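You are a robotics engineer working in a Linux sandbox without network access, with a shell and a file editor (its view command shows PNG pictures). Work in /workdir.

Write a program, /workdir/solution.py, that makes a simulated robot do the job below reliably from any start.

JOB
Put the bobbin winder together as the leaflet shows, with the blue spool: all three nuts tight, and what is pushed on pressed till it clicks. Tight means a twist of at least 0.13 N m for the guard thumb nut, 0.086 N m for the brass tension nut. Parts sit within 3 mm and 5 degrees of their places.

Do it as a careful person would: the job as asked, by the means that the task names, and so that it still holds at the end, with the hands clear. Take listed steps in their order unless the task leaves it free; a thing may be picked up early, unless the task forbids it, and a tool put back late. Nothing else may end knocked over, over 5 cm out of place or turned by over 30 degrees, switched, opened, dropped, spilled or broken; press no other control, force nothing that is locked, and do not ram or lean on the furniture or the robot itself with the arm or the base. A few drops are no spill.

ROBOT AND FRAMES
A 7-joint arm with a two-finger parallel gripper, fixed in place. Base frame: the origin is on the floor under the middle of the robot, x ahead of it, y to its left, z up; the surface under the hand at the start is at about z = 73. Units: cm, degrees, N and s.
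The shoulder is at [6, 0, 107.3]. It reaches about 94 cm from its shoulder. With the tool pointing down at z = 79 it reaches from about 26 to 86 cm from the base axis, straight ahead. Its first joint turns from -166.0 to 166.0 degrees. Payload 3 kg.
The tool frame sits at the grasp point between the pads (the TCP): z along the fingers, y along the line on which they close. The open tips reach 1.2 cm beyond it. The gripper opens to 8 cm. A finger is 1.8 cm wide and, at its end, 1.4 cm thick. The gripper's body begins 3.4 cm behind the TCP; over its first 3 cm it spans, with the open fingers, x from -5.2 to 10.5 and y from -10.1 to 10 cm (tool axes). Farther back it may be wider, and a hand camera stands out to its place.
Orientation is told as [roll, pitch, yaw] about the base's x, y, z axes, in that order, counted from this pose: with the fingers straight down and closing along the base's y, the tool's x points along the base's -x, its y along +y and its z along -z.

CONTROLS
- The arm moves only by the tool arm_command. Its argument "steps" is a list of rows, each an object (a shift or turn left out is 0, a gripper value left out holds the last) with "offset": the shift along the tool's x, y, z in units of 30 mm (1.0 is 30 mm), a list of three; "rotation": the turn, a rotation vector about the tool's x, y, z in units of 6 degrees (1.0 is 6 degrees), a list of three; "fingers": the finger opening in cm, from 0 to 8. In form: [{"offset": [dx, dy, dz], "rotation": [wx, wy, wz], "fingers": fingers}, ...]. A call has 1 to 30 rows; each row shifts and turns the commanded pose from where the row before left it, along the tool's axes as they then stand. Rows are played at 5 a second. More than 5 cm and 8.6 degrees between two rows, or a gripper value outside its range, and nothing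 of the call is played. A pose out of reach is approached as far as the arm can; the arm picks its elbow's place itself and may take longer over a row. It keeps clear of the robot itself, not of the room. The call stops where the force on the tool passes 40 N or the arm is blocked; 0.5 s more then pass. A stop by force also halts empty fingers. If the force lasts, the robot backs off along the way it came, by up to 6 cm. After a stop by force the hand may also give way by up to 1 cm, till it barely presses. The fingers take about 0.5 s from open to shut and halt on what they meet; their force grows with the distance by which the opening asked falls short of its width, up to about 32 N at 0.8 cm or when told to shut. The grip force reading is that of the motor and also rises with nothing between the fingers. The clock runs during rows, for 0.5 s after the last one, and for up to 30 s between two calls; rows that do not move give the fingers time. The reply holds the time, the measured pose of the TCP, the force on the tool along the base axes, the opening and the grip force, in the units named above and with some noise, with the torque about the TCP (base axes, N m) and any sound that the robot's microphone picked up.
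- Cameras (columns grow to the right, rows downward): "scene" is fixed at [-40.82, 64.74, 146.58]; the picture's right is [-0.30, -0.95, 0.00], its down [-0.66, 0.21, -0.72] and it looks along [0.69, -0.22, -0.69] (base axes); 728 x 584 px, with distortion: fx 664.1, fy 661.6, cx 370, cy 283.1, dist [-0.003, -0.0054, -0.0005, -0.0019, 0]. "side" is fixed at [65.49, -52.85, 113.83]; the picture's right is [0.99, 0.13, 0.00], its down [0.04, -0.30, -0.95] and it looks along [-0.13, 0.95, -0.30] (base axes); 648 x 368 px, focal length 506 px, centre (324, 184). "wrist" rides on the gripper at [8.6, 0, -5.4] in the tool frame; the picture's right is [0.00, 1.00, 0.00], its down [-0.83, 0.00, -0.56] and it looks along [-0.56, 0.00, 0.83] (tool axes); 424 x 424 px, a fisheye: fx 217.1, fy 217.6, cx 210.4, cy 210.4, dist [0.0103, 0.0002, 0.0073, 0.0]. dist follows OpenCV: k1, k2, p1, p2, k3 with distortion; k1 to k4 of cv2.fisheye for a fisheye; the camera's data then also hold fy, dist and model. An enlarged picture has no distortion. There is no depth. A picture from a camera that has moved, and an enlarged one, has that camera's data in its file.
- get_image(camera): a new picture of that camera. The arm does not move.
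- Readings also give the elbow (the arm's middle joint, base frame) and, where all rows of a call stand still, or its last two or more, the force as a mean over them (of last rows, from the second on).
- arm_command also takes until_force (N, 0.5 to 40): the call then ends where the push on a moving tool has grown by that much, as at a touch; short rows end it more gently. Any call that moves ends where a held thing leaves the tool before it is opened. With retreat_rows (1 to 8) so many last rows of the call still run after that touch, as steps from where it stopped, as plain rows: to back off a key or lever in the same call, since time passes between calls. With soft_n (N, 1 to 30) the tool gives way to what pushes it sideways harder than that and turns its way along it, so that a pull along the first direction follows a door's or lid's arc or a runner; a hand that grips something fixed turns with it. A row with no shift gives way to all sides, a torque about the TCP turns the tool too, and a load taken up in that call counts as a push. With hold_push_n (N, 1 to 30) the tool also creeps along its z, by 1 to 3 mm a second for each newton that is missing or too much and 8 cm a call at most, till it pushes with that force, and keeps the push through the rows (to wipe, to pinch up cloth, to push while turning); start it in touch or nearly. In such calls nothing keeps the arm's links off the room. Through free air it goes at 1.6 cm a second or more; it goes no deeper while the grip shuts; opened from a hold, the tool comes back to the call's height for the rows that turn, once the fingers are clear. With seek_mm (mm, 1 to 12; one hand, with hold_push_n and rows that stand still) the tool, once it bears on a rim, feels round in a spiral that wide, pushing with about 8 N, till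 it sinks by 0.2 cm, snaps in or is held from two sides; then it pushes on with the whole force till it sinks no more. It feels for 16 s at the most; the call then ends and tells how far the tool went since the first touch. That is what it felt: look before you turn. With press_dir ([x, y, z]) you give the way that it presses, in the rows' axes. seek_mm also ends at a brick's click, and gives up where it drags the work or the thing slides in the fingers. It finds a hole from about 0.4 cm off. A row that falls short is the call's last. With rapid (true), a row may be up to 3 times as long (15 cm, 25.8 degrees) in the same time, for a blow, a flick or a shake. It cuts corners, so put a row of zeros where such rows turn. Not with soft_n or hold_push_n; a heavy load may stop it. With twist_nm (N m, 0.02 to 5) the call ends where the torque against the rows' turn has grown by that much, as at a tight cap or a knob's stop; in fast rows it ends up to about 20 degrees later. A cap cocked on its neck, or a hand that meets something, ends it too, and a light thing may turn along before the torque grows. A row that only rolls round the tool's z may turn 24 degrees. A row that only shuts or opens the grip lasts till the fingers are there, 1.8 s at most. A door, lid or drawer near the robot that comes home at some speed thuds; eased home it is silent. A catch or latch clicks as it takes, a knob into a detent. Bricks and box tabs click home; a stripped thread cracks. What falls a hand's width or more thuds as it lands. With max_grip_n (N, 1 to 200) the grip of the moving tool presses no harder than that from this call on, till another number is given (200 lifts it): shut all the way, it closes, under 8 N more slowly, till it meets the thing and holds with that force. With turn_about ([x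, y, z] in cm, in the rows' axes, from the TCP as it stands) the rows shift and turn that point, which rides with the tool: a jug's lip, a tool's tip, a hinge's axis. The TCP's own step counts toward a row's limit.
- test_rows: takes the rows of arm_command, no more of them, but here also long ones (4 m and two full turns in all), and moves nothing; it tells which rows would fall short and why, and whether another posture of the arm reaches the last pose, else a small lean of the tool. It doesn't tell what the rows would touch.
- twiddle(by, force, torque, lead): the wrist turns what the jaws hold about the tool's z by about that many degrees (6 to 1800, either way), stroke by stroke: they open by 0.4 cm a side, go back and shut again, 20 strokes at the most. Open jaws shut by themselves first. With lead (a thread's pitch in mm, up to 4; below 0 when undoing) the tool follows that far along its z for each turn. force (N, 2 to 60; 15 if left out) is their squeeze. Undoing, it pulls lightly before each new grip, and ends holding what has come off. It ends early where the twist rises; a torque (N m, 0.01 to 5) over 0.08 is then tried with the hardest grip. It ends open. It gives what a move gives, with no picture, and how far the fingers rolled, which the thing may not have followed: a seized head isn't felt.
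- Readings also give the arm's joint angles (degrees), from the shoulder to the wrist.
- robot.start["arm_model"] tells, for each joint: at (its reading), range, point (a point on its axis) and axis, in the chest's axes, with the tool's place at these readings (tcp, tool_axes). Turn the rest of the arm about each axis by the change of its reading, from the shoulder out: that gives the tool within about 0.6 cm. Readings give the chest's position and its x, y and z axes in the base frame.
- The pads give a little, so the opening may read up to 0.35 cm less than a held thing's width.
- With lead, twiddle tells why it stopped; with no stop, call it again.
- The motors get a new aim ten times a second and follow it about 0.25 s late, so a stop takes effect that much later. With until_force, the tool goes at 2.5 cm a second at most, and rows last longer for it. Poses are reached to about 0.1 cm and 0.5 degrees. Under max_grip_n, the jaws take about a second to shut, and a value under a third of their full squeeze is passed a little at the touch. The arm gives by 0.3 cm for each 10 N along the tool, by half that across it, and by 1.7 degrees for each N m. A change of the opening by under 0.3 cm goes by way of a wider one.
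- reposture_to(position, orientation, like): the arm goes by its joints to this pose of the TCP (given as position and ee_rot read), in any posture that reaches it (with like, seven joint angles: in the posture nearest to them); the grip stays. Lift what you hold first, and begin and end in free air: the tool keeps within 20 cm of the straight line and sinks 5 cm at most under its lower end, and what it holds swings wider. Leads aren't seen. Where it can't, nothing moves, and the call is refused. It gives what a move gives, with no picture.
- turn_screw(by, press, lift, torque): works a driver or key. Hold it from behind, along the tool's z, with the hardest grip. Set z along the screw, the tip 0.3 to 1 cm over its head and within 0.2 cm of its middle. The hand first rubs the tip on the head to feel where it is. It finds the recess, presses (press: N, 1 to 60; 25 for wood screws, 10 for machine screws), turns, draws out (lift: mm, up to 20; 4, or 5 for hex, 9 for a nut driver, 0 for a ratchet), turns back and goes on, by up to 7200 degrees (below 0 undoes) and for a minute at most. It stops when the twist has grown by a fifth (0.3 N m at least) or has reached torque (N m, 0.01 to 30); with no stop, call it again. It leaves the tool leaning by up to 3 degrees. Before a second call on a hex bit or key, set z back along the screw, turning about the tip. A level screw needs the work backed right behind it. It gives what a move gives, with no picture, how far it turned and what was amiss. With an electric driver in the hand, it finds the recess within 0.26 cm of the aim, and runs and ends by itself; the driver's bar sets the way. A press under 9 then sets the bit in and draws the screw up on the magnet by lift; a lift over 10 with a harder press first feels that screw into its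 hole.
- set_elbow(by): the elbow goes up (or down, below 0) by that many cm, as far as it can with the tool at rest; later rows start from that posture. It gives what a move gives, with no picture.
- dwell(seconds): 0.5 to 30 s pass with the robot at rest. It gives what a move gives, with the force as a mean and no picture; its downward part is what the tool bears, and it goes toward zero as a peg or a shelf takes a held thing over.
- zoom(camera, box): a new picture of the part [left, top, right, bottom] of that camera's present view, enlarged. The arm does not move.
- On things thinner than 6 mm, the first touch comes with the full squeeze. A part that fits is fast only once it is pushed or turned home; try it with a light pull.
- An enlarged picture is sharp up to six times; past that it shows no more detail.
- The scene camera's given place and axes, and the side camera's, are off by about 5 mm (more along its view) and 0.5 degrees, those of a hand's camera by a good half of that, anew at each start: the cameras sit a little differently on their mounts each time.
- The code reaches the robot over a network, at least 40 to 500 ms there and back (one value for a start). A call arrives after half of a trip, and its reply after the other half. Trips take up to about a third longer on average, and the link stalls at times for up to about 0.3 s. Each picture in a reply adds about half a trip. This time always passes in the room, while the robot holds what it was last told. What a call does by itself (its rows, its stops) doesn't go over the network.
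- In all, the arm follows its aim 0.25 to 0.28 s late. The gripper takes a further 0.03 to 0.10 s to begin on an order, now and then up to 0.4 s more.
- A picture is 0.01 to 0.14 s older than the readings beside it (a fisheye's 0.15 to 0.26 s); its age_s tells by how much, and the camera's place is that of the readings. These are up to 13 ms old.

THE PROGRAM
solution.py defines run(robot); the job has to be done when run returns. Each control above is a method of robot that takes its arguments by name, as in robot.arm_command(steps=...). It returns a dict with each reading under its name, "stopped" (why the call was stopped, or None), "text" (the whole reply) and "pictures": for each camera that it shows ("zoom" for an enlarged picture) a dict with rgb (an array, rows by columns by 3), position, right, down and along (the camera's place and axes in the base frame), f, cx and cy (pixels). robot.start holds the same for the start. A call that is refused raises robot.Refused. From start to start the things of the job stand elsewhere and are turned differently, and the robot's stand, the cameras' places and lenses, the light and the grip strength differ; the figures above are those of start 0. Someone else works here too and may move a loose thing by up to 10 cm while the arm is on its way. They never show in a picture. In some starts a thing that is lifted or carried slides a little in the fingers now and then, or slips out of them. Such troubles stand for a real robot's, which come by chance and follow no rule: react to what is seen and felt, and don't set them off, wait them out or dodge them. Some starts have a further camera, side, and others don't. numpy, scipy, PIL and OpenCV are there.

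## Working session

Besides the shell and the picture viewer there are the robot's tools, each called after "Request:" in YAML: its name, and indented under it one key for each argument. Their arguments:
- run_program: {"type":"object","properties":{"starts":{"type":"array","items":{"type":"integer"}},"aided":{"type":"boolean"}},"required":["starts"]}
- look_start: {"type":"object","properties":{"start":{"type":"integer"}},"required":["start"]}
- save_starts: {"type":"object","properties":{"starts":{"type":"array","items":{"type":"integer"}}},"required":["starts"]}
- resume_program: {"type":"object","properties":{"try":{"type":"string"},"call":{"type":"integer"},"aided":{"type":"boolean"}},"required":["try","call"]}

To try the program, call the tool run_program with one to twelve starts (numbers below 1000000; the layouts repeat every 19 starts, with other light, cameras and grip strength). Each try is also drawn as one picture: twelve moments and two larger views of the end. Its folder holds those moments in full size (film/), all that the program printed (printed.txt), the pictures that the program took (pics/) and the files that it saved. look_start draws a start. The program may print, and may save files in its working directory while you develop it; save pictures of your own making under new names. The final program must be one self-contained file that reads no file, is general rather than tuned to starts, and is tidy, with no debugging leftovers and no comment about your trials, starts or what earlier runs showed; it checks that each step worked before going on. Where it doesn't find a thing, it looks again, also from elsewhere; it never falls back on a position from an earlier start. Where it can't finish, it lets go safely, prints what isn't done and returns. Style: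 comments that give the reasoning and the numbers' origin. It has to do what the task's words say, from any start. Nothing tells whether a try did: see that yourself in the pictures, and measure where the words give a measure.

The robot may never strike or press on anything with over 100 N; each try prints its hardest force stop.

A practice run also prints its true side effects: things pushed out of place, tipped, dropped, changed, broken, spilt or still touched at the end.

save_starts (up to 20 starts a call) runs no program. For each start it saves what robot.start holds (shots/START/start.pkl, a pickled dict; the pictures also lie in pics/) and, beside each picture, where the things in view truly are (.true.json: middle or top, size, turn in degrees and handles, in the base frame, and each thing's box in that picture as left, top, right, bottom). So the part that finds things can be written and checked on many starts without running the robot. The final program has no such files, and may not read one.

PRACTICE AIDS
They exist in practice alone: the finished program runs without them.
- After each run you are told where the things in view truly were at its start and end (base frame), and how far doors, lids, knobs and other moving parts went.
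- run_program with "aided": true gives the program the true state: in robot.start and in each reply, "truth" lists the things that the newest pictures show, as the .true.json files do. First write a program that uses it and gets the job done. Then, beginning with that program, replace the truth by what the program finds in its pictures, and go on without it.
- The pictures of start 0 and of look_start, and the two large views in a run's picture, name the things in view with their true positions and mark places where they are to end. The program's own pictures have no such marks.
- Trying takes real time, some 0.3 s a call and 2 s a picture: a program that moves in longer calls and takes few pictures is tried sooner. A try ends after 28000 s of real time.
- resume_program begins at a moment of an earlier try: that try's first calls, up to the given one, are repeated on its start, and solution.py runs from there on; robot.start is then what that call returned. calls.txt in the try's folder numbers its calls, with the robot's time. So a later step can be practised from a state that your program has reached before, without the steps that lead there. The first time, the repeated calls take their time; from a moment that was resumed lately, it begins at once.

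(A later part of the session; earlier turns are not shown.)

```bash
cd /workdir; cat src/l_job.py
```

```text
# ----------------------------------------------------------------------------------------------
# The job.
# ----------------------------------------------------------------------------------------------

PITCH = 0.1         # the nuts' lead: they sink 0.62 cm in 6.2 turns
ATTEMPTS = 20       # for each step, counting the times that a part is set down for a better grip


class Fitter(Hands):

    def press(self, home):
        """Pushes harder and harder till the part clicks; the snaps take 3 to 14 N. Returns the last push."""
        last = 0.0
        for force in (4.0, 7.0, 10.0, 13.0, 16.0, 20.0):
            for _ in range(4):
                if self.arm.clicked:
                    return last
                before, last = self.height(home), force
                self.push(home, force, soft_n=2.0)
                if before - self.height(home) < 0.12:
                    break
        return last

    def free_twists(self, nut, home):
        """The ends of the widest turn that the hand has room for over a nut."""
        hand = np.vstack([HAND, finger_skin(nut.kind.width + RELEASE) - 0.3 * Z])
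        twists = np.arange(-100, 191, 10)
        free = [self.room.clearance(self.over(nut, home, twist, 0.0)(hand), [nut], 0.5) > 0.25 for twist in twists]
        runs = [[twist for twist, _ in run] for room, run in itertools.groupby(zip(twists, free), lambda t: t[1]) if room]
        widest = max(runs, key=len, default=[0])
        if widest[-1] - widest[0] < 80:
            raise Stuck('there is no room to turn the nut')
        return widest[0], widest[-1]

    @staticmethod
    def over(nut, home, twist, height):
        return hand_pose(home(Z * (height + nut.kind.tips + TIP)), azimuth(home.p) + twist)

    def screw(self, nut, home, torque):
        """Runs a nut down stroke by stroke, with the hand centred on the stud, and tightens it."""
        arm, (last, first) = self.arm, self.free_twists(nut, home)
        height = max(0.0, home.local(nut.pose.p)[2] - 0.1)

        def twist():
            return wrap(arm.tool.yaw - 180 - azimuth(home.p), (first + last) / 2)

        def regrip():
            arm.follow([], nut.kind.width + RELEASE, rest=1)
            arm.line(self.over(nut, home, twist(), height))
            arm.roll(twist() - first)
            self.ease(self.over(nut, home, first, height), rest=1)
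            arm.shut(1)
            if abs(arm.gap - nut.kind.width) > 0.55:
                raise Stuck('the nut is not on its stud')

        turned = 0.0
        while turned < 10 * 360:
            regrip()
            stopped = arm.roll(first - last, twist_nm=0.05)
            log('STROKE', turned, twist(), height, arm.reading['wrist_torque'], stopped)
            turned += max(first - twist(), 30.0)
            height = max(0.0, height - PITCH * (first - twist()) / 360)
            if stopped and twist() - last < 80:
                regrip()
            if stopped and self.tighten(torque):
                break
        else:
            nut.flip()      # its thread only catches from the collar's side
            raise Stuck('the nut does not get tight')
        arm.follow([], nut.kind.width + RELEASE, rest=2)

    def tighten(self, torque):
        """Turns on in steps of 5 degrees, each worth about 0.04 N m, till the wrist has felt well over the
        torque asked for. One reading scatters by 0.04 N m, so means are taken. Weak fingers slip before
        that, and then the hardest that they turned counts. Says False if the nut still runs free."""
        felt, hardest = [], 0.0
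        while len(felt) < (16 if hardest > 0.05 else 10) and hardest < torque + 0.07:
            self.arm.roll(5.0)
            felt.append(self.arm.reading['wrist_torque'][2])
            hardest = max(hardest, sum(felt[-3:]) / 3)
        log('TIGHTEN', felt)
        return hardest >= torque + 0.07 or np.convolve(felt, np.ones(5) / 5).max() > torque + 0.02

    def see_seat(self, thing, step, home):
        """How far a part that was let go stands above its seat. Raises Stuck if it isn't on its pin at all."""
        shape, twins = thing.shape, self.room.twins(thing)
        TAG[0] = 'seat'
        view = self.look(home(shape.middle), shape.size + 1.2, [thing, *twins])
        starts = [home.shifted(home.axis * height) for height in np.arange(0, step.depth + step.short + 0.2, 0.3)]
        starts += [self.room.body * twin.pose for twin in twins if shape is DISC]
        mark, pose = best_fit([view], shape, starts, (0.03, 0.03, 1.0, 1e-3, 1e-3, 20.0), 0.2)
        log('SEAT', thing.kind.name, home.local(pose.p), wrap(pose.yaw - home.yaw), mark)
        thing.pose, thing.lost = pose, mark < SEEN or home.local(pose.p)[2] < -0.25     # that is the disc under it
        if thing.lost:
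            raise Stuck(f'the {thing.kind.name} is not on its pin')
        return home.local(pose.p)[2]

    def see_closely(self, thing, height, half, starts, freedom, reach=0.2):
        """Measures a part on the winder from two sides, by pictures round the point at a height on its
        axis. Returns their agreement."""
        point, views, skip = thing.pose(Z * height), [], [thing, *self.room.twins(thing)]
        for twist in (0, 90):
            self.face(point, 18.0, twist, skip=skip)
            TAG[0] = 'close'
            views.append(self.look(point, half, skip))
        thing.pose = best_fit(views, thing.shape, starts, freedom, reach)[1]
        log('NOTE close', thing.kind.name, desc(thing.pose), [round(agreement([v], thing.shape, thing.pose)[0], 2) for v in views])
        return np.mean([agreement([view], thing.shape, thing.pose)[0] for view in views])

    def seek_on_pin(self, thing, step):
        """A part that is lost near its pin may have fallen onto it, where the search takes it for a fitting."""
        last, home, length, shape = thing.pose, self.room.body * step.seat, step.depth + step.short, thing.shape
        starts = [home.shifted(Z * height) for height in np.arange(0, length, 0.3)]
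        starts += [starts[-1].turned(tilt * heading(a)) for tilt in (10, 20) for a in range(0, 360, 45)]     # cocked on the tip
        starts += [self.room.body * twin.pose for twin in self.room.twins(thing) if shape is DISC]
        thing.pose = home
        with contextlib.suppress(NoRoom):
            mark = self.see_closely(thing, shape.middle[2] + length / 2, shape.size + length / 2 + 0.5, starts,
                                    (0.1, 0.1, 1.0, 10.0, 10.0, 20.0), min(0.17 * shape.size, 0.6))
            thing.lost = mark < 0.53 or thing.pose.p[2] < home.p[2] - 0.25      # the bare fittings give up to 0.46
        if thing.lost:
            thing.pose = last

    def square(self, post, home, tool):
        """Turns the post in its hole till its eye faces as the leaflet shows. `tool` is where it was let go."""
        arm = self.arm
        for tries_left in (3, 2, 1, 0):
            self.see_closely(post, 3.3, 2.5, [post.pose.turned(Z * by) for by in (0, -6, 6)], (0.1, 0.1, 0.1, 1e-3, 1e-3, 20.0))
            wrong = wrap(post.pose.yaw - self.room.body.yaw, 0.0, 180.0)
            log('NOTE post off by', wrong)
            if abs(wrong) < 2.0 or not tries_left:
                return
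            self.go(tool.shifted(Z * 4.5), post.width + 1.6)
            self.ease(tool, rest=1)
            arm.shut(1)
            arm.line(arm.aim.turned(-Z * wrong, home.p), twist_nm=0.2, rest=2)
            self.push(home, 4.0, 4, soft_n=2.0)
            arm.follow([], post.width + RELEASE, rest=2)
            self.ease(tool.shifted(Z * 4.5), 1.5)
            post.pose = post.pose.turned(-Z * wrong)

    def mount(self, step):
        arm, thing = self.arm, self.held
        arm.clicked = False
        home = self.thread(seat(self.room, step), step.caught, 0.0 if step.short else -0.3)
        if not step.clicks and (step.torque or self.height(home) > 0.25):
            self.push(home, 4.0, soft_n=2.0)
        self.let_go(self.press(home) if step.clicks else 0.0)
        thing.fast = arm.clicked
        self.finish(thing, step, home * Pose(-Z * step.short))

    def screw_on(self, nut, step):
        """Goes back to a nut whose thread has caught."""
        home = self.room.body * step.seat
        tool = self.over(nut, home, self.free_twists(nut, home)[1], home.local(nut.pose.p)[2])
        self.go(tool.shifted(Z * 4.5), nut.kind.width + RELEASE)
        self.ease(tool, rest=1)
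        self.finish(nut, step, home)

    def finish(self, thing, step, home):
        """With the fingers open round a part on its pin: tightens a nut, backs off and checks the result."""
        if step.torque:
            self.screw(thing, home, step.torque)
            thing.fast = True
        tool = self.arm.aim
        self.ease(tool.shifted(Z * 4.5), 1.5, rest=4)
        if abs(self.see_seat(thing, step, home)) > 0.2:
            raise Stuck(f'the {thing.kind.name} is not down on its seat')
        if step.clicks and not thing.fast:
            if thing.kind.reversible:   # it slid home without a snap, which it only has at its foot
                thing.flip()
                thing.either_way = False
            raise Stuck(f'the {thing.kind.name} did not click')
        if thing.shape is POST:
            self.square(thing, home, tool)
        if thing.shape is SPOOL_PIN:    # three parts go over its tip, 9 cm up, so its lean matters
            self.see_closely(thing, 4.7, 5.0, [thing.pose], (0.3, 0.3, 0.1, 3.0, 3.0, 1e-3))
        self.room.fix(thing, step)

    def within_range(self, move):
        """Whether the robot itself finds the poses of a move."""
        legs = self.route(move.tool.shifted(Z * 10))
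        onward = arc(move.tool.shifted(Z * 10), move.there.shifted(Z * 8))
        return legs is not None and self.arm.reaches([*sum(legs, []), move.tool]) and \
            self.arm.reaches([*sum(legs, [])[3::4], *onward[3::4], move.there])

    def seated(self, thing, step, within=0.2):
        """Whether a part that is out of the fingers sits on its seat, or `within` some cm of it."""
        home, symmetry = self.room.body * step.seat, thing.kind.symmetry
        tilt = min(thing.pose.tilt, 180 - thing.pose.tilt) if thing.kind.reversible else thing.pose.tilt
        return (norm(thing.middle - home(thing.shape.middle)) < within and tilt < 15 * within
                and not (symmetry and abs(wrap(thing.pose.yaw - home.yaw, 0.0, 360 / symmetry)) > 3.0))

    def do(self, step):
        def approve(move):      # what has failed twice would fail again
            alike = sum(norm(move.tool.p - tool.p) < 1.0 and norm(turn_vector(move.tool.R @ tool.R.T)) < 30 for tool in tried)
            return alike < 2 and self.within_range(move)

        regripped, baffled, tried = False, False, []
        for attempts_left in range(ATTEMPTS)[::-1]:
            try:
                lost = [thing for thing in self.room.loose if thing.kind is step.kind and thing.lost and thing.pose is not None]
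                if lost:
                    self.check_body()
                for thing in lost:
                    if norm(flat(thing.middle - self.room.body(step.seat.p))) < 8.0:
                        self.seek_on_pin(thing, step)
                thing = self.find(step.kind)
                if self.seated(thing, step) and (thing.fast or not (step.clicks or step.torque)):
                    return self.room.fix(thing, step)
                if step.torque and self.seated(thing, step, 0.45):      # a pull would lift the winder
                    return self.screw_on(thing, step)
                move = best_move(self.room, thing, step, regripped, approve)
                if move is None:
                    if baffled:
                        self.nudge(thing)
                    baffled, tried, thing.lost = True, [], True     # so that it is looked at afresh
                    raise Stuck(f'there is no way to take the {step.kind.name} as it lies')
                log('MOVE', step.kind.name, desc(move.pose), 'r', radius(move.pose.p), move.grip.way.band, tuple(move.grip)[1:], move.place and desc(move.place.pose))
                tried.append(move.tool)
                self.pick(thing, move)
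                if move.place is None:
                    return self.mount(step)
                self.set_down(move.place, move.grip.rough)
                regripped, thing.lost = True, move.grip.rough
            except Stuck as why:
                log('STUCK', why)
                print(f'An attempt at the {step.kind.name} failed: {why}.')
                self.recover()
                if isinstance(why, Missing) or not attempts_left:
                    raise
        raise Stuck(f'the {step.kind.name} never came to lie so that it could be fitted')

    def recover(self):
        """Leaves the hand empty and off the work after an attempt that failed."""
        arm, thing = self.arm, self.held
        arm.follow([], rest=3)
        if self.dropped():
            self.let_go()
            thing.lost, thing.either_way = True, thing.kind.reversible
        elif thing:
            self.put_aside()
        elif arm.reading['grip_force'] > 5.0:
            arm.follow([], arm.gap + 1.0, rest=2)

    def park(self):
        """Takes the hand up and back from the table."""
        direction = azimuth(self.arm.tool.p)
        self.go(hand_pose(flat(SHOULDER) + 50 * heading(direction) + Z * (self.room.level + 32), direction), 8.0)


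def run(robot):
    fitter, done = Fitter(robot), 0
    try:
        fitter.survey()
        for step in STEPS:
            save_state(fitter, done)
            fitter.do(step)
            done += 1
        print('The bobbin winder is put together.')
    except Stuck as why:
        print(f'Stopped because {why}. Not fitted: ' + ', '.join(step.kind.name for step in STEPS[done:]) + '.')
    with contextlib.suppress(Stuck):
        fitter.park()
```

```bash
cd /workdir; cat src/h_parts.py; cat src/d_things.py
```

```text
# ----------------------------------------------------------------------------------------------
# Telling the parts apart.
# ----------------------------------------------------------------------------------------------

# Tints counted from the table's. A colour has a second, paler entry where the light glares on it.
PALETTE = [('grey', -0.8, 0.1), ('grey', -0.42, 0.12), ('grey', -0.15, 0.05), ('grey', 0.15, -0.05),
           ('red', 0.7, 1.1), ('red', 0.35, 0.7), ('brass', 0.9, -0.65), ('brass', 0.1, -0.42),
           ('teal', -1.25, -0.6), ('teal', -0.85, -0.25), ('green', -0.55, -0.95), ('blue', -1.1, 0.62)]


def colour_shares(tint):
    nearest = np.linalg.norm(tint[:, None] - np.array([entry[1:] for entry in PALETTE]), axis=2).argmin(1)
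    shares = collections.Counter()
    for entry, count in zip(PALETTE, np.bincount(nearest, minlength=len(PALETTE))):
        shares[entry[0]] += count / max(len(tint), 1)
    return shares


def grown(mask, pixels):
    return np.uint8(cv2.distanceTransform(1 - mask, cv2.DIST_L2, 3) <= max(pixels, 1.0))


class Evidence:
    """A view, and which of its pixels are still to be accounted for by some part. `floor` tells what
    lies behind each pixel: 0 for wood, 1 and 2 for the winder's decks, -1 for anything else."""

    def __init__(self, view, room, skip=()):
        self.view, self.foreign = view, view.foreign.copy()
        view.blockers = room.solids(skip)
        rows, columns = view.rgb.shape[:2]
        pixels = np.stack(np.meshgrid(np.arange(columns), np.arange(rows)), -1)
        ground = view.on_plane(pixels, room.level)
        self.floor = np.int8(room.on_table(ground, 0.5) & ~room.under_leaflet(ground)) - 1
        self.open = ~self.mask(BODY, room.body)
        for number, (deck, size, fittings) in enumerate(room.decks(), 1):
            face = within(deck, size, view.on_plane(pixels, deck.p[2]), -0.4)
            taken = self.mask(fittings, room.body)
            self.open &= ~taken
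            face &= ~taken
            if face.sum() > 200:
                self.open[face], self.floor[face], self.foreign[face] = True, number, view.foreign_to(face)[face]
        self.open &= grown(view.silhouette(finger_shape(view.gap), view.tool), 0.4 * view.scale(view.tool.p)) == 0
        for shape, pose in room.solids([*skip, BODY, *BOARDS, *room.mounted]):
            self.cover(shape, pose)

    def mask(self, shape, pose):
        if self.view.camera.local(pose(shape.middle))[2] < 1.0:
            return np.zeros(self.floor.shape, bool)
        return grown(self.view.silhouette(shape, pose), min(0.3 * self.view.scale(pose(shape.middle)), 8)) > 0

    def cover(self, shape, pose):
        self.open &= ~self.mask(shape, pose)

    def unexplained(self, floors=(0, 1, 2)):
        return np.where(self.open & np.isin(self.floor, floors), self.foreign, np.float32(np.nan))


class Chip:
    """A small, coarse window of a view round a spot, in which many guesses can be tried quickly."""
    SCALE = 7.0     # pixels to the cm

    def __init__(self, item, spot, half):
        self.view, side = item.view, 2 * round(half * self.SCALE)
        self.zoom = self.SCALE / self.view.scale(spot)
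        self.corner = self.view.project(spot) - side / 2 / self.zoom
        signed = cv2.GaussianBlur(np.nan_to_num(item.unexplained() - 0.5), (0, 0), 0.4 / self.zoom)
        matrix = np.column_stack([np.eye(2) * self.zoom, (0.5 - self.corner) * self.zoom - 0.5])
        self.signed = cv2.warpAffine(signed, matrix, (side, side))

    def response(self, shape, pose, shifts):
        """For level shifts of a pose, how much less like wood its silhouette is than a ring round it."""
        inner = self.view.silhouette(shape, pose, self.corner, self.signed.shape, self.zoom)
        wider = grown(inner, 0.3 * self.SCALE)
        if not 0 < inner.sum() < wider.sum():
            return np.zeros(shifts.shape[:2], np.float32)
        x, y, width, height = cv2.boundingRect(wider)
        kernel = inner / np.float32(inner.sum()) - (wider - inner) / np.float32((wider - inner).sum())
        middle = pose(shape.middle)
        moved = (self.view.project(middle + shifts) - self.view.project(middle)) * self.zoom
        pad = int(np.abs(moved).max()) + 1
        around = np.pad(self.signed, pad)[y:y + height + 2 * pad, x:x + width + 2 * pad]
        scores = cv2.matchTemplate(around, kernel[y:y + height, x:x + width], cv2.TM_CCORR)
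        return cv2.remap(scores, np.float32(moved + pad), None, cv2.INTER_LINEAR)


def slide(chips, shape, pose, slack):
    """The pose within `slack` of the given one whose silhouette does best, with its score."""
    ticks = np.linspace(-slack, slack, 21)
    shifts = np.stack([*np.meshgrid(ticks, ticks), np.zeros((len(ticks),) * 2)], -1)
    scores = sum(chip.response(shape, pose, shifts) for chip in chips) / len(chips)
    cell = np.unravel_index(scores.argmax(), scores.shape)
    return float(scores[cell]), pose.shifted(shifts[cell])


def sharpest(views, point):
    return [view for view in views if view.scale(point) > max(other.scale(point) for other in views) / 2]


def likeness(evidence, kind, pose):
    """How well a part at a pose accounts for the pictures, up to 1: by its silhouette against the wood,
    by its edges and by its colour. None if too little of it would be in sight."""
    cover, spill, tints_seen, shades, best_share, sight = [], [], [], [], 0.0, 0.0
    for item in evidence:
        view = item.view
        inner = view.silhouette(kind.shape, pose)
        shown = (inner > 0) & item.open
        if shown.sum() < max(0.3 * inner.sum(), 12):
            continue
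        sight = max(sight, shown.sum() / inner.sum())
        width = 2 * round(0.25 * view.scale(pose.p)) + 1
        ring = cv2.dilate(inner, np.ones((width, width))) > inner
        cover.append(item.foreign[shown])
        spill.append(item.foreign[ring & item.open & (item.floor >= 0)])
        shades.append(view.shade[shown].mean())
        tints_seen.append(view.tint[shown][::max(1, shown.sum() // 200)])
        best_share = max(best_share, colour_shares(tints_seen[-1])[kind.colour])
    if sight < 0.4:
        return None
    spill = np.concatenate(spill)
    silhouette = np.concatenate(cover).mean() - spill.sum() / max(len(spill), 1)
    shares, shade = colour_shares(np.vstack(tints_seen)), np.mean(shades)
    wrong = 1 - sum(shares[colour] for colour in {'grey', kind.colour})
    flaws = wrong + 0.3 * max(0.0, 1 - best_share / 0.1) + max(0.0, kind.shades[0] - shade, shade - kind.shades[1])
    edges = agreement(sharpest([item.view for item in evidence], pose.p), kind.shape, pose)[0]
    return 0.4 * silhouette + 0.6 * edges - flaws


@functools.cache
def toppling(shape):
    """For each whole degree of tilt, the tilt at which a round part comes to rest when it is let go there."""
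    z0, z1, r0, r1 = shape.pieces[:, 2:].T
    z = np.concatenate([z0, z1]) - np.average((z0 + z1) / 2, weights=(z1 - z0) * (r0 + r1) ** 2)
    angles = np.radians(np.arange(181))[:, None]
    heights = (np.concatenate([r0, r1]) * np.sin(angles) - z * np.cos(angles)).max(1)      # of its centre of mass
    lower = np.array([min(range(max(tilt - 4, 0), min(tilt + 5, 181)), key=heights.__getitem__) for tilt in range(181)])
    for _ in range(8):
        lower = lower[lower]
    return lower


def resting_tilts(shape):
    if len(shape.boxes):
        return [0, 180]
    return sorted({0} | {tilt for tilt, count in collections.Counter(toppling(shape).tolist()).items() if count > 12})


TIPPINGS = np.array([turn(slope * heading(a)) for slope in (0, 3, 5, 7, 10, 14, 19, 25, 32) for a in range(0, 360, 15)])


def settled(room, shape, pose):
    """Tips an upright part the way that brings its middle lowest, as when one side is up on a board's edge."""
    middle = pose(shape.middle)
    rim = pose(shape.points[::len(shape.points) // 80 + 1]) - middle
    points = flat(middle) + rim @ TIPPINGS.transpose(0, 2, 1)
    heights = (room.ground(points) - points[..., 2]).max(1)
    R = TIPPINGS[heights.argmin()] @ pose.R
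    return Pose(flat(middle) + Z * heights.min() - R @ shape.middle, R)


def guesses(room, kind, spot, eye, propped):
    """The ways in which a part could rest where the eye sees a spot: by itself, or `propped` up by something."""
    shape, poses, tilts = kind.shape, [], resting_tilts(kind.shape)
    if propped:
        tilts = [12, 25] if kind.symmetry == 1 else [tilt for tilt in range(20, 170, 15) if shape.squat or 50 < tilt < 130]
    around = np.clip(shape.radius, 1.5, 2.0) * np.array([heading(a) for a in range(0, 360, 45)])
    for tilt, spin in itertools.product(tilts, (0, 90) if kind.symmetry == 1 and propped else (90,)):
        if kind.reversible and tilt > 100:
            continue
        turns = (8 if kind.symmetry == 1 else 1) if tilt % 180 == 0 else 8 if kind.reversible and tilt == 90 else 16
        for yaw in np.arange(turns) * 22.5:
            pose = Pose((0, 0, 0), turn(Z * yaw) @ turn(Y * tilt) @ turn(Z * spin))
            pose = pose.shifted(flat(spot - pose(shape.middle)) - Z * shape.lowest(pose))
            # A tall part shows beyond its foot.
            nearer = flat(eye - spot) * (pose(shape.middle)[2] - 0.7) / (eye[2] - spot[2])
            for by in [0 * X] + [nearer] * int(norm(nearer) > 0.8):
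                poses += [pose.shifted(by + Z * z) for z in np.unique(room.ground(spot + by + around)) if abs(z - spot[2]) < 2.6]
                if tilt == 0 and shape.squat:
                    tipped = [settled(room, shape, pose.shifted(by + more)) for more in [0 * X, *around[::2] / 3]]
                    poses += [pose for pose in tipped if pose.tilt > 1]
    return poses + [perch for perch in room.perches(kind) + room.pins(kind) if norm(flat(perch.p - spot)) < 3.0]


def at_rest(shape, pose):
    return any(abs(pose.tilt - tilt) <= 2 for tilt in resting_tilts(shape))


def oddness(room, kind, pose):
    """What speaks against a pose: a squat part seldom leaves its foot, and none floats, sinks into the
    ground or stands where a peg or socket does."""
    if any(norm(perch.p - pose.p) < 0.5 for perch in room.perches(kind) + room.pins(kind)):
        return 0.0
    points = pose(kind.shape.points)
    gap = (points[:, 2] - room.ground(points)).min()
    cores = np.array([flat(perch.p) + Z * (room.level + BOARD_HEIGHT + 0.3) for perch in room.perches()])
    taken = (kind.shape.distance(pose.local(cores)).min() < 0.2
             or any(shape.distance(board.local(points)).min() < -0.45 for shape, board in zip(BOARDS, room.boards)))
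    return 0.12 * (kind.shape.squat and pose.tilt > 45) + 0.4 * np.clip(abs(gap) - 0.25, 0, 0.6) + 0.3 * taken


def spins(kind, pose):
    """The poses that a part's outline hardly tells from this one, but its edges do: the post's eye any way
    round; the guard end for end, and slid by as much as takes its large hole for the same."""
    if kind.symmetry == 1:
        return [pose.shifted(pose.R[:, 0] * slid).turned(pose.axis * by) for by in (0, 180) for slid in (0, -1, 1, -2, 2)]
    return [pose.turned(pose.axis * by) for by in range(0, 180, 30 if kind.symmetry else 180)]


def recognise(evidence, room, kinds, spot):
    """For the kinds of part that could be at a spot: {kind: (likeness, pose)}."""
    evidence = [item for item in evidence if item.view.inside(item.view.project(spot), 3)]
    if not evidence:
        return {}
    views, chips = [item.view for item in evidence], [Chip(item, spot, 10.0) for item in evidence]
    eye = np.mean([view.camera.p for view in views], 0)
    results = {}

    def offer(kind, pose, handicap=0.0):
        pose = fit(views, kind.shape, pose, SETTLING if at_rest(kind.shape, pose) else LEANING, 0.3)
        pose = fit(sharpest(views, spot), kind.shape, pose, RESTING, 0.12)      # far views may be 1 mm off
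        mark = (likeness(evidence, kind, pose) or 0.0) - oddness(room, kind, pose) - handicap
        if mark > results.get(kind, (0.0,))[0]:
            results[kind] = mark, pose

    def search(propped, most):
        slid = [(*slide(chips, kind.shape, pose, 2.0), kind) for kind in kinds
                for pose in guesses(room, kind, spot, eye, propped)]
        least, tried = max([0.15] + [score - 0.3 for score, _, _ in slid]), collections.defaultdict(list)
        for _, pose, kind in sorted(((score - oddness(room, kind, pose), pose, kind) for score, pose, kind in slid
                                     if score > least), key=lambda guess: -guess[0]):
            shape = kind.shape
            if len(tried[kind]) == most or any(norm(pose.p - other.p) < 0.35 + 0.2 * shape.size
                                               and angle_between(pose.axis, other.axis) < (4 if pose.tilt < 20 else 25)
                                               for other in tried[kind]):
                continue
            tried[kind].append(pose)
            if kind.symmetry == 1 or 45 < pose.tilt < 135:      # a long outline needs a finer yaw than the guesses have
                pose = max((slide(chips, shape, pose.turned(Z * yaw, pose(shape.middle)), 0.8)
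                            for yaw in np.arange(-12, 13, 3)), key=lambda slid: slid[0])[1]
            for way in spins(kind, pose):
                offer(kind, way, 0.04 * propped)

    search(False, 3 if len(kinds) > 2 else 8)
    for kind in sorted(results, key=lambda kind: -results[kind][0])[:2]:
        if results[kind][0] < 0.65:     # it may have been caught by the edge of its shadow
            pose = results[kind][1]
            for by in (X, -X, Y, -Y):
                offer(kind, pose.shifted(by * min(0.6, 0.2 * kind.shape.size)))
    if len(kinds) <= 2 and all(mark < 0.65 for mark, _ in results.values()):
        search(True, 8)
        for kind in kinds:      # or it hangs cocked on the tip of its peg
            for perch in [perch for perch in room.perches(kind) if norm(flat(perch.p - spot)) < 2.0]:
                for tilt, direction in itertools.product((18, 33), range(0, 360, 30)):
                    offer(kind, perch.shifted(Z * 0.33).turned(tilt * heading(direction)), 0.04)
    return results


def likeliest(results):
    """The likeness, shape and pose of the best that `recognise` found."""
    return max(((mark, kind.shape, pose) for kind, (mark, pose) in results.items()), key=lambda r: r[0], default=(0.0,))


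def seeds(evidence, room, middle, half):
    """Where the pictures show something that no known thing accounts for: (spot, extent) of each patch."""
    views, patches = [item.view for item in evidence], []
    floors = [(Plan(views, middle, half), room.level + 1.0)]
    floors += [(Plan(views, deck.p, 16.0), deck.p[2] + 0.5) for deck, _, _ in room.decks()]
    for floor, (plan, z) in enumerate(floors):
        layer = plan.draw([item.unexplained([floor]) for item in evidence], z, 0.0)
        # Fill the parts' bores, then wipe out the thin shadows along the boards' edges.
        layer = cv2.morphologyEx(layer, cv2.MORPH_CLOSE, np.ones((3, 3)))
        layer = cv2.morphologyEx(layer, cv2.MORPH_OPEN, cv2.getStructuringElement(cv2.MORPH_CROSS, (3, 3)))
        layer = cv2.GaussianBlur(layer, (0, 0), 1.0)
        count, labels = cv2.connectedComponents(np.uint8(layer > 0.3))
        depth = cv2.GaussianBlur(cv2.distanceTransform(np.uint8(labels > 0), cv2.DIST_L2, 5), (0, 0), 1.0)
        for label in range(1, count):
            inside = labels == label
            points, weights = plan.points[inside], depth[inside]
            if layer[inside].sum() * CELL ** 2 > 0.45:      # half of what the spring, the smallest part, covers
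                spot = points[weights > 0.9 * weights.max()]
                spot = spot[np.linalg.norm(spot - spot.mean(0), axis=1).argmin()]
                patches.append((spot + Z * z, np.linalg.norm(points - spot, axis=1).max()))
    return patches


# ----------------------------------------------------------------------------------------------
# The things. Their sizes were measured by fitting these shapes to enlarged wrist pictures.
# ----------------------------------------------------------------------------------------------

TABLE = 73.0                        # the table's height as the task gives it
BODY_SIZE, BODY_HEIGHT = (12.5, 7.0), 4.2

# Places on the body, from the middle of its top; x runs to the right as the leaflet's view from above has it.
SPOOL_BOSS, POST_BOSS, TENSION_STUD = (-8.5, 3.0), (0.5, -4.5), (-6.0, -4.2)
PULLEY_PIN, WHEEL_PIN, KNOB_PIN = (2.5, 3.0), (6.07, 3.0), (7.5, -4.2)
GUARD_STUDS = (0.0, 3.0), (10.2, 3.0)


def stud(top):
    return (top - 0.1, 0.3), (top, 0.3, 0.2)


def pin(top):
    return (top - 0.25, 0.3), (top, 0.3, 0.12)


FITTINGS = dict(
    pieces=(lathe((1.3, 0.9), at=SPOOL_BOSS) + lathe((1.3, 0.9), at=POST_BOSS)
            + lathe(*stud(3.0), at=GUARD_STUDS[0]) + lathe(*stud(3.0), at=GUARD_STUDS[1])
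            + lathe((0.2, 0.465), *pin(1.33), at=PULLEY_PIN) + lathe((0.2, 0.57), *pin(1.77), at=WHEEL_PIN)
            + lathe((0.2, 0.59), *pin(1.33), at=KNOB_PIN) + lathe((0.78, 0.9), *stud(4.0), at=TENSION_STUD)),
    holes=[(*SPOOL_BOSS, 1.3, 0.445, 1), (*POST_BOSS, 1.3, 0.445, 1)])
SWITCH = (1.5, -7.25, -2.5, -1.0, 1.1, 0.25)        # on the front wall; the hand has to keep off it
BODY = Shape(**FITTINGS, boxes=[(0, 0, -BODY_HEIGHT, 0, *BODY_SIZE), SWITCH])
# The case's edges are rounded, so exact fits go by the fittings alone.
BODY_TOP = Shape(**FITTINGS, spacing=0.12)

PULLEY = Shape(lathe((1.2, 1.0)), holes=bore(0.33, 0, 1.2))
WHEEL = Shape(lathe((1.0, 2.45), (2.6, 0.7), *pin(3.9)), holes=[(0, 0, 1.0, 2.1, 1)])
GUARD = Shape(boxes=[(0, 0, 0, 1.9, 6.3, 2.9)],
              holes=[(-5.1, 0, 1.9, 0.365, 1), (5.1, 0, 1.9, 0.365, 1), (0.97, 0, 1.9, 0.83, 1)])
THUMB_NUT = Shape(lathe((0.3, 0.7), (1.3, 1.1)), holes=bore(0.335, 0, 1.3))
POST = Shape(lathe((0.25, 0.19, 0.3), (1.3, 0.3), (3.5, 0.595), start=0.08), loop=(4.17, 0.49, 0.09))
KNOB = Shape(lathe((1.75, 1.38, 1.3)), holes=[(0, 0, 0, 0.4, -1)])
BOBBIN = Shape(lathe((0.1, 1.25), (1.0, 0.46), (1.1, 1.25)), holes=bore(0.32, 0, 1.1))
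DISC = Shape(lathe((0.28, 1.3), start=0.12), holes=bore(0.36, 0, 0.4))
SPRING = Shape(lathe((1.4, 0.74), start=0.08), holes=bore(0.35, 0, 1.4))
BRASS_NUT = Shape(lathe((0.3, 0.8), (1.3, 1.3)), holes=bore(0.335, 0, 1.3))
SPOOL_PIN = Shape(lathe((0.17, 0.17, 0.27), (1.2, 0.27), (2.06, 0.89), *pin(9.19)))
FELT = Shape(lathe((0.4, 2.0)), holes=bore(0.38, 0, 0.4))
SPOOL = Shape(lathe((0.17, 1.7), (5.03, 1.62), (5.2, 1.7)), holes=bore(0.36, 0, 5.2))
CAP = Shape(lathe((0.3, 1.6), (1.6, 0.8)), holes=bore(0.33, 0, 1.6))
SPIGOTS = POST, SPOOL_PIN            # these stand in a hole; all other parts go over a pin or stud

TABLE_SIZE = (61.0, 25.0)           # half the table's length, and half the depth of its near part
TABLE_BACK = 14.0                   # how much farther back, beside the leaflet, a part could still be reached
LEAFLET = Shape(boxes=[(0, 0.1, 0, 30.2, 21.0, 0.1)], spacing=0.2)
LEAFLET_LEAN = Pose((0, 0, 0), turn(-30 * X))

# The two boards, from the middle of their tops: the left has shouldered pegs and a socket, the right a socket.
BOARD_SIZE, BOARD_HEIGHT = (13.5, 14.5), 0.8
BOARD = Shape(boxes=[(0, 0, -BOARD_HEIGHT, 0, *BOARD_SIZE)], spacing=0.2)
PEGS, PEG_SHOULDER = [(10.0, -10.5), (4.0, -10.5), (0.0, -1.0)], 0.8
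SOCKETS, SOCKET_FLOOR = [(9.0, -1.0), (8.5, 9.0)], 0.2
SOCKET = Shape(lathe((1.4, 1.19)), holes=[(0, 0, 1.4, 0.355, 1)])
BOARDS = [Shape(lathe((1.4, 1.19), at=SOCKETS[0]) + lathe((0.5, 0.26), at=(-2.5, -10.5))
                + [piece for peg in PEGS for piece in lathe((PEG_SHOULDER, 0.7), (1.3, 0.26), at=peg)], BOARD.boxes),
          Shape(lathe((1.4, 1.19), at=SOCKETS[1]), BOARD.boxes)]


TIP, PAD = 1.2, 2.1                 # how far the fingers reach beyond the TCP, and the length of their pads


class Kind:
    """A kind of part. The pads hold it between the heights `band`, where it is `width` across, with the
    fingertips down to the height `tips`. `symmetry` counts the turns about its axis at which it looks
    the same (0 for a round part), a `reversible` one looks alike at both ends, and `shades` bounds its
    brightness beside the wood's. A part whose band may get out of reach when it falls over has `others`,
    further (band, width, tips) to carry it by."""

    def __init__(self, name, shape, colour, band, width, tips, symmetry=0, reversible=False, shades=(-9, 9), others=()):
        self.name, self.shape, self.colour, self.shades = name, shape, colour, shades
        self.band, self.width, self.tips = band, width, tips
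        self.symmetry, self.reversible = symmetry, reversible
        self.pivot = (max(band[0], tips) + min(band[1], tips + PAD)) / 2      # the middle of what the pads cover
        self.ways = [self, *(Kind(name, shape, colour, *other) for other in others)]


# The fingertips end about 0.25 cm short of what lies under them, where a part is taken and where it goes.
KINDS = {kind.name: kind for kind in (
    Kind('drive wheel', WHEEL, 'grey', (1.0, 2.6), 1.4, 1.25, others=[((0.0, 1.0), 4.9, -0.3)]),
    Kind('motor pulley', PULLEY, 'brass', (0.0, 1.2), 2.0, 0.25, reversible=True),
    Kind('wheel guard', GUARD, 'teal', (0.0, 1.9), 5.8, 0.3, symmetry=1),
    Kind('thumb nut', THUMB_NUT, 'grey', (0.3, 1.3), 2.25, 0.3, shades=(-9, -0.25)),
    Kind('guide post', POST, 'grey', (1.25, 3.5), 1.2, 1.55, symmetry=2),
    Kind('speed knob', KNOB, 'red', (0.0, 1.75), 2.76, 0.3),
    Kind('bobbin', BOBBIN, 'grey', (0.0, 1.1), 2.5, 0.15, reversible=True),
    Kind('tension disc', DISC, 'grey', (0.0, 0.4), 2.6, -0.3, reversible=True),
    Kind('spring', SPRING, 'grey', (0.0, 1.4), 1.5, 0.25, reversible=True),
    Kind('brass nut', BRASS_NUT, 'brass', (0.3, 1.3), 2.65, 0.3),
    Kind('spool pin', SPOOL_PIN, 'grey', (2.2, 8.9), 0.6, 4.9,
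         others=[((1.2, 2.06), 1.78, 0.7), ((2.2, 8.9), 0.6, 2.6), ((2.2, 8.9), 0.6, 7.2)]),
    Kind('felt pad', FELT, 'red', (0.0, 0.4), 4.0, -0.3, reversible=True),
    Kind('blue spool', SPOOL, 'blue', (0.2, 5.0), 3.3, 2.4, reversible=True),
    Kind('spool cap', CAP, 'grey', (0.3, 1.6), 1.6, 0.5, shades=(0.1, 9), others=[((0.0, 0.3), 3.2, -0.6)]),
    Kind('green spool', SPOOL, 'green', (0.2, 5.0), 3.3, 2.4, reversible=True))}


CHAMFER = 0.3       # a part that is this far past the tip of its pin can no longer miss it


class Step:
    """A part's place on the body. It meets its pin, stud or hole at height `entry` and ends at `z`. Where the
    pin would meet the palm, the hand lets go `short` of that, and the part slides down the rest by itself.
    The guard is hollow, so its holes meet the studs `later` than its rim passes the spindle."""

    def __init__(self, name, at, z, entry, clicks=False, torque=0.0, on=None, short=0.0, later=0.0):
        self.kind, self.seat, self.depth = KINDS[name], Pose((*at, z)), entry - z - short
        self.caught = self.depth - later - CHAMFER
        self.clicks, self.torque, self.on, self.short = clicks, torque, on, short


# The leaflet's steps in order. The heights are the sums of the sizes above.
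STEPS = [
    Step('drive wheel', WHEEL_PIN, 0.2, 1.77),
    Step('motor pulley', PULLEY_PIN, 0.2, 1.33, clicks=True),
    Step('wheel guard', (5.1, 3.0), 0.0, 4.1, later=2.8),
    Step('thumb nut', GUARD_STUDS[0], 1.9, 3.0, torque=0.13),
    Step('thumb nut', GUARD_STUDS[1], 1.9, 3.0, torque=0.13),
    Step('guide post', POST_BOSS, 0.05, 1.3, clicks=True),
    Step('speed knob', KNOB_PIN, 0.2, 1.33, clicks=True),
    Step('bobbin', WHEEL_PIN, 2.8, 4.1, clicks=True, on='drive wheel'),
    Step('tension disc', TENSION_STUD, 0.78, 4.0),
    Step('tension disc', TENSION_STUD, 1.18, 4.0),
    Step('spring', TENSION_STUD, 1.58, 4.0),
    Step('brass nut', TENSION_STUD, 2.98, 4.0, torque=0.086),
    Step('spool pin', SPOOL_BOSS, 0.1, 1.3, clicks=True),
    Step('felt pad', SPOOL_BOSS, 2.3, 9.3, on='spool pin', short=3.3),
    Step('blue spool', SPOOL_BOSS, 2.7, 9.3, on='spool pin'),
    Step('spool cap', SPOOL_BOSS, 7.9, 9.3, clicks=True, on='spool pin'),
]


def flipped(shape, pose):
    return pose.turned(180 * pose.R[:, 0], pose(shape.middle))


class Thing:
    def __init__(self, kind, pose=None):
        self.kind, self.shape, self.pose = kind, kind.shape, pose
        self.lost = pose is None        # then `pose`, if any, is where it was last seen
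        self.width = kind.width         # between the pads, as it was last taken
        self.either_way = kind.reversible       # till it turns out which of its ends is the foot
        self.fast = False               # it has clicked or been tightened since it was last taken

    @property
    def middle(self):
        return self.pose(self.shape.middle)

    def flip(self):
        self.pose = flipped(self.shape, self.pose)

    def seen(self, pose):
        """Takes a pose from the pictures. Where they don't tell the ends apart, the last pose does."""
        last, self.pose, self.lost = self.pose, pose, False
        if self.kind.reversible and not self.either_way and pose.axis @ last.axis < 0:
            self.flip()
```

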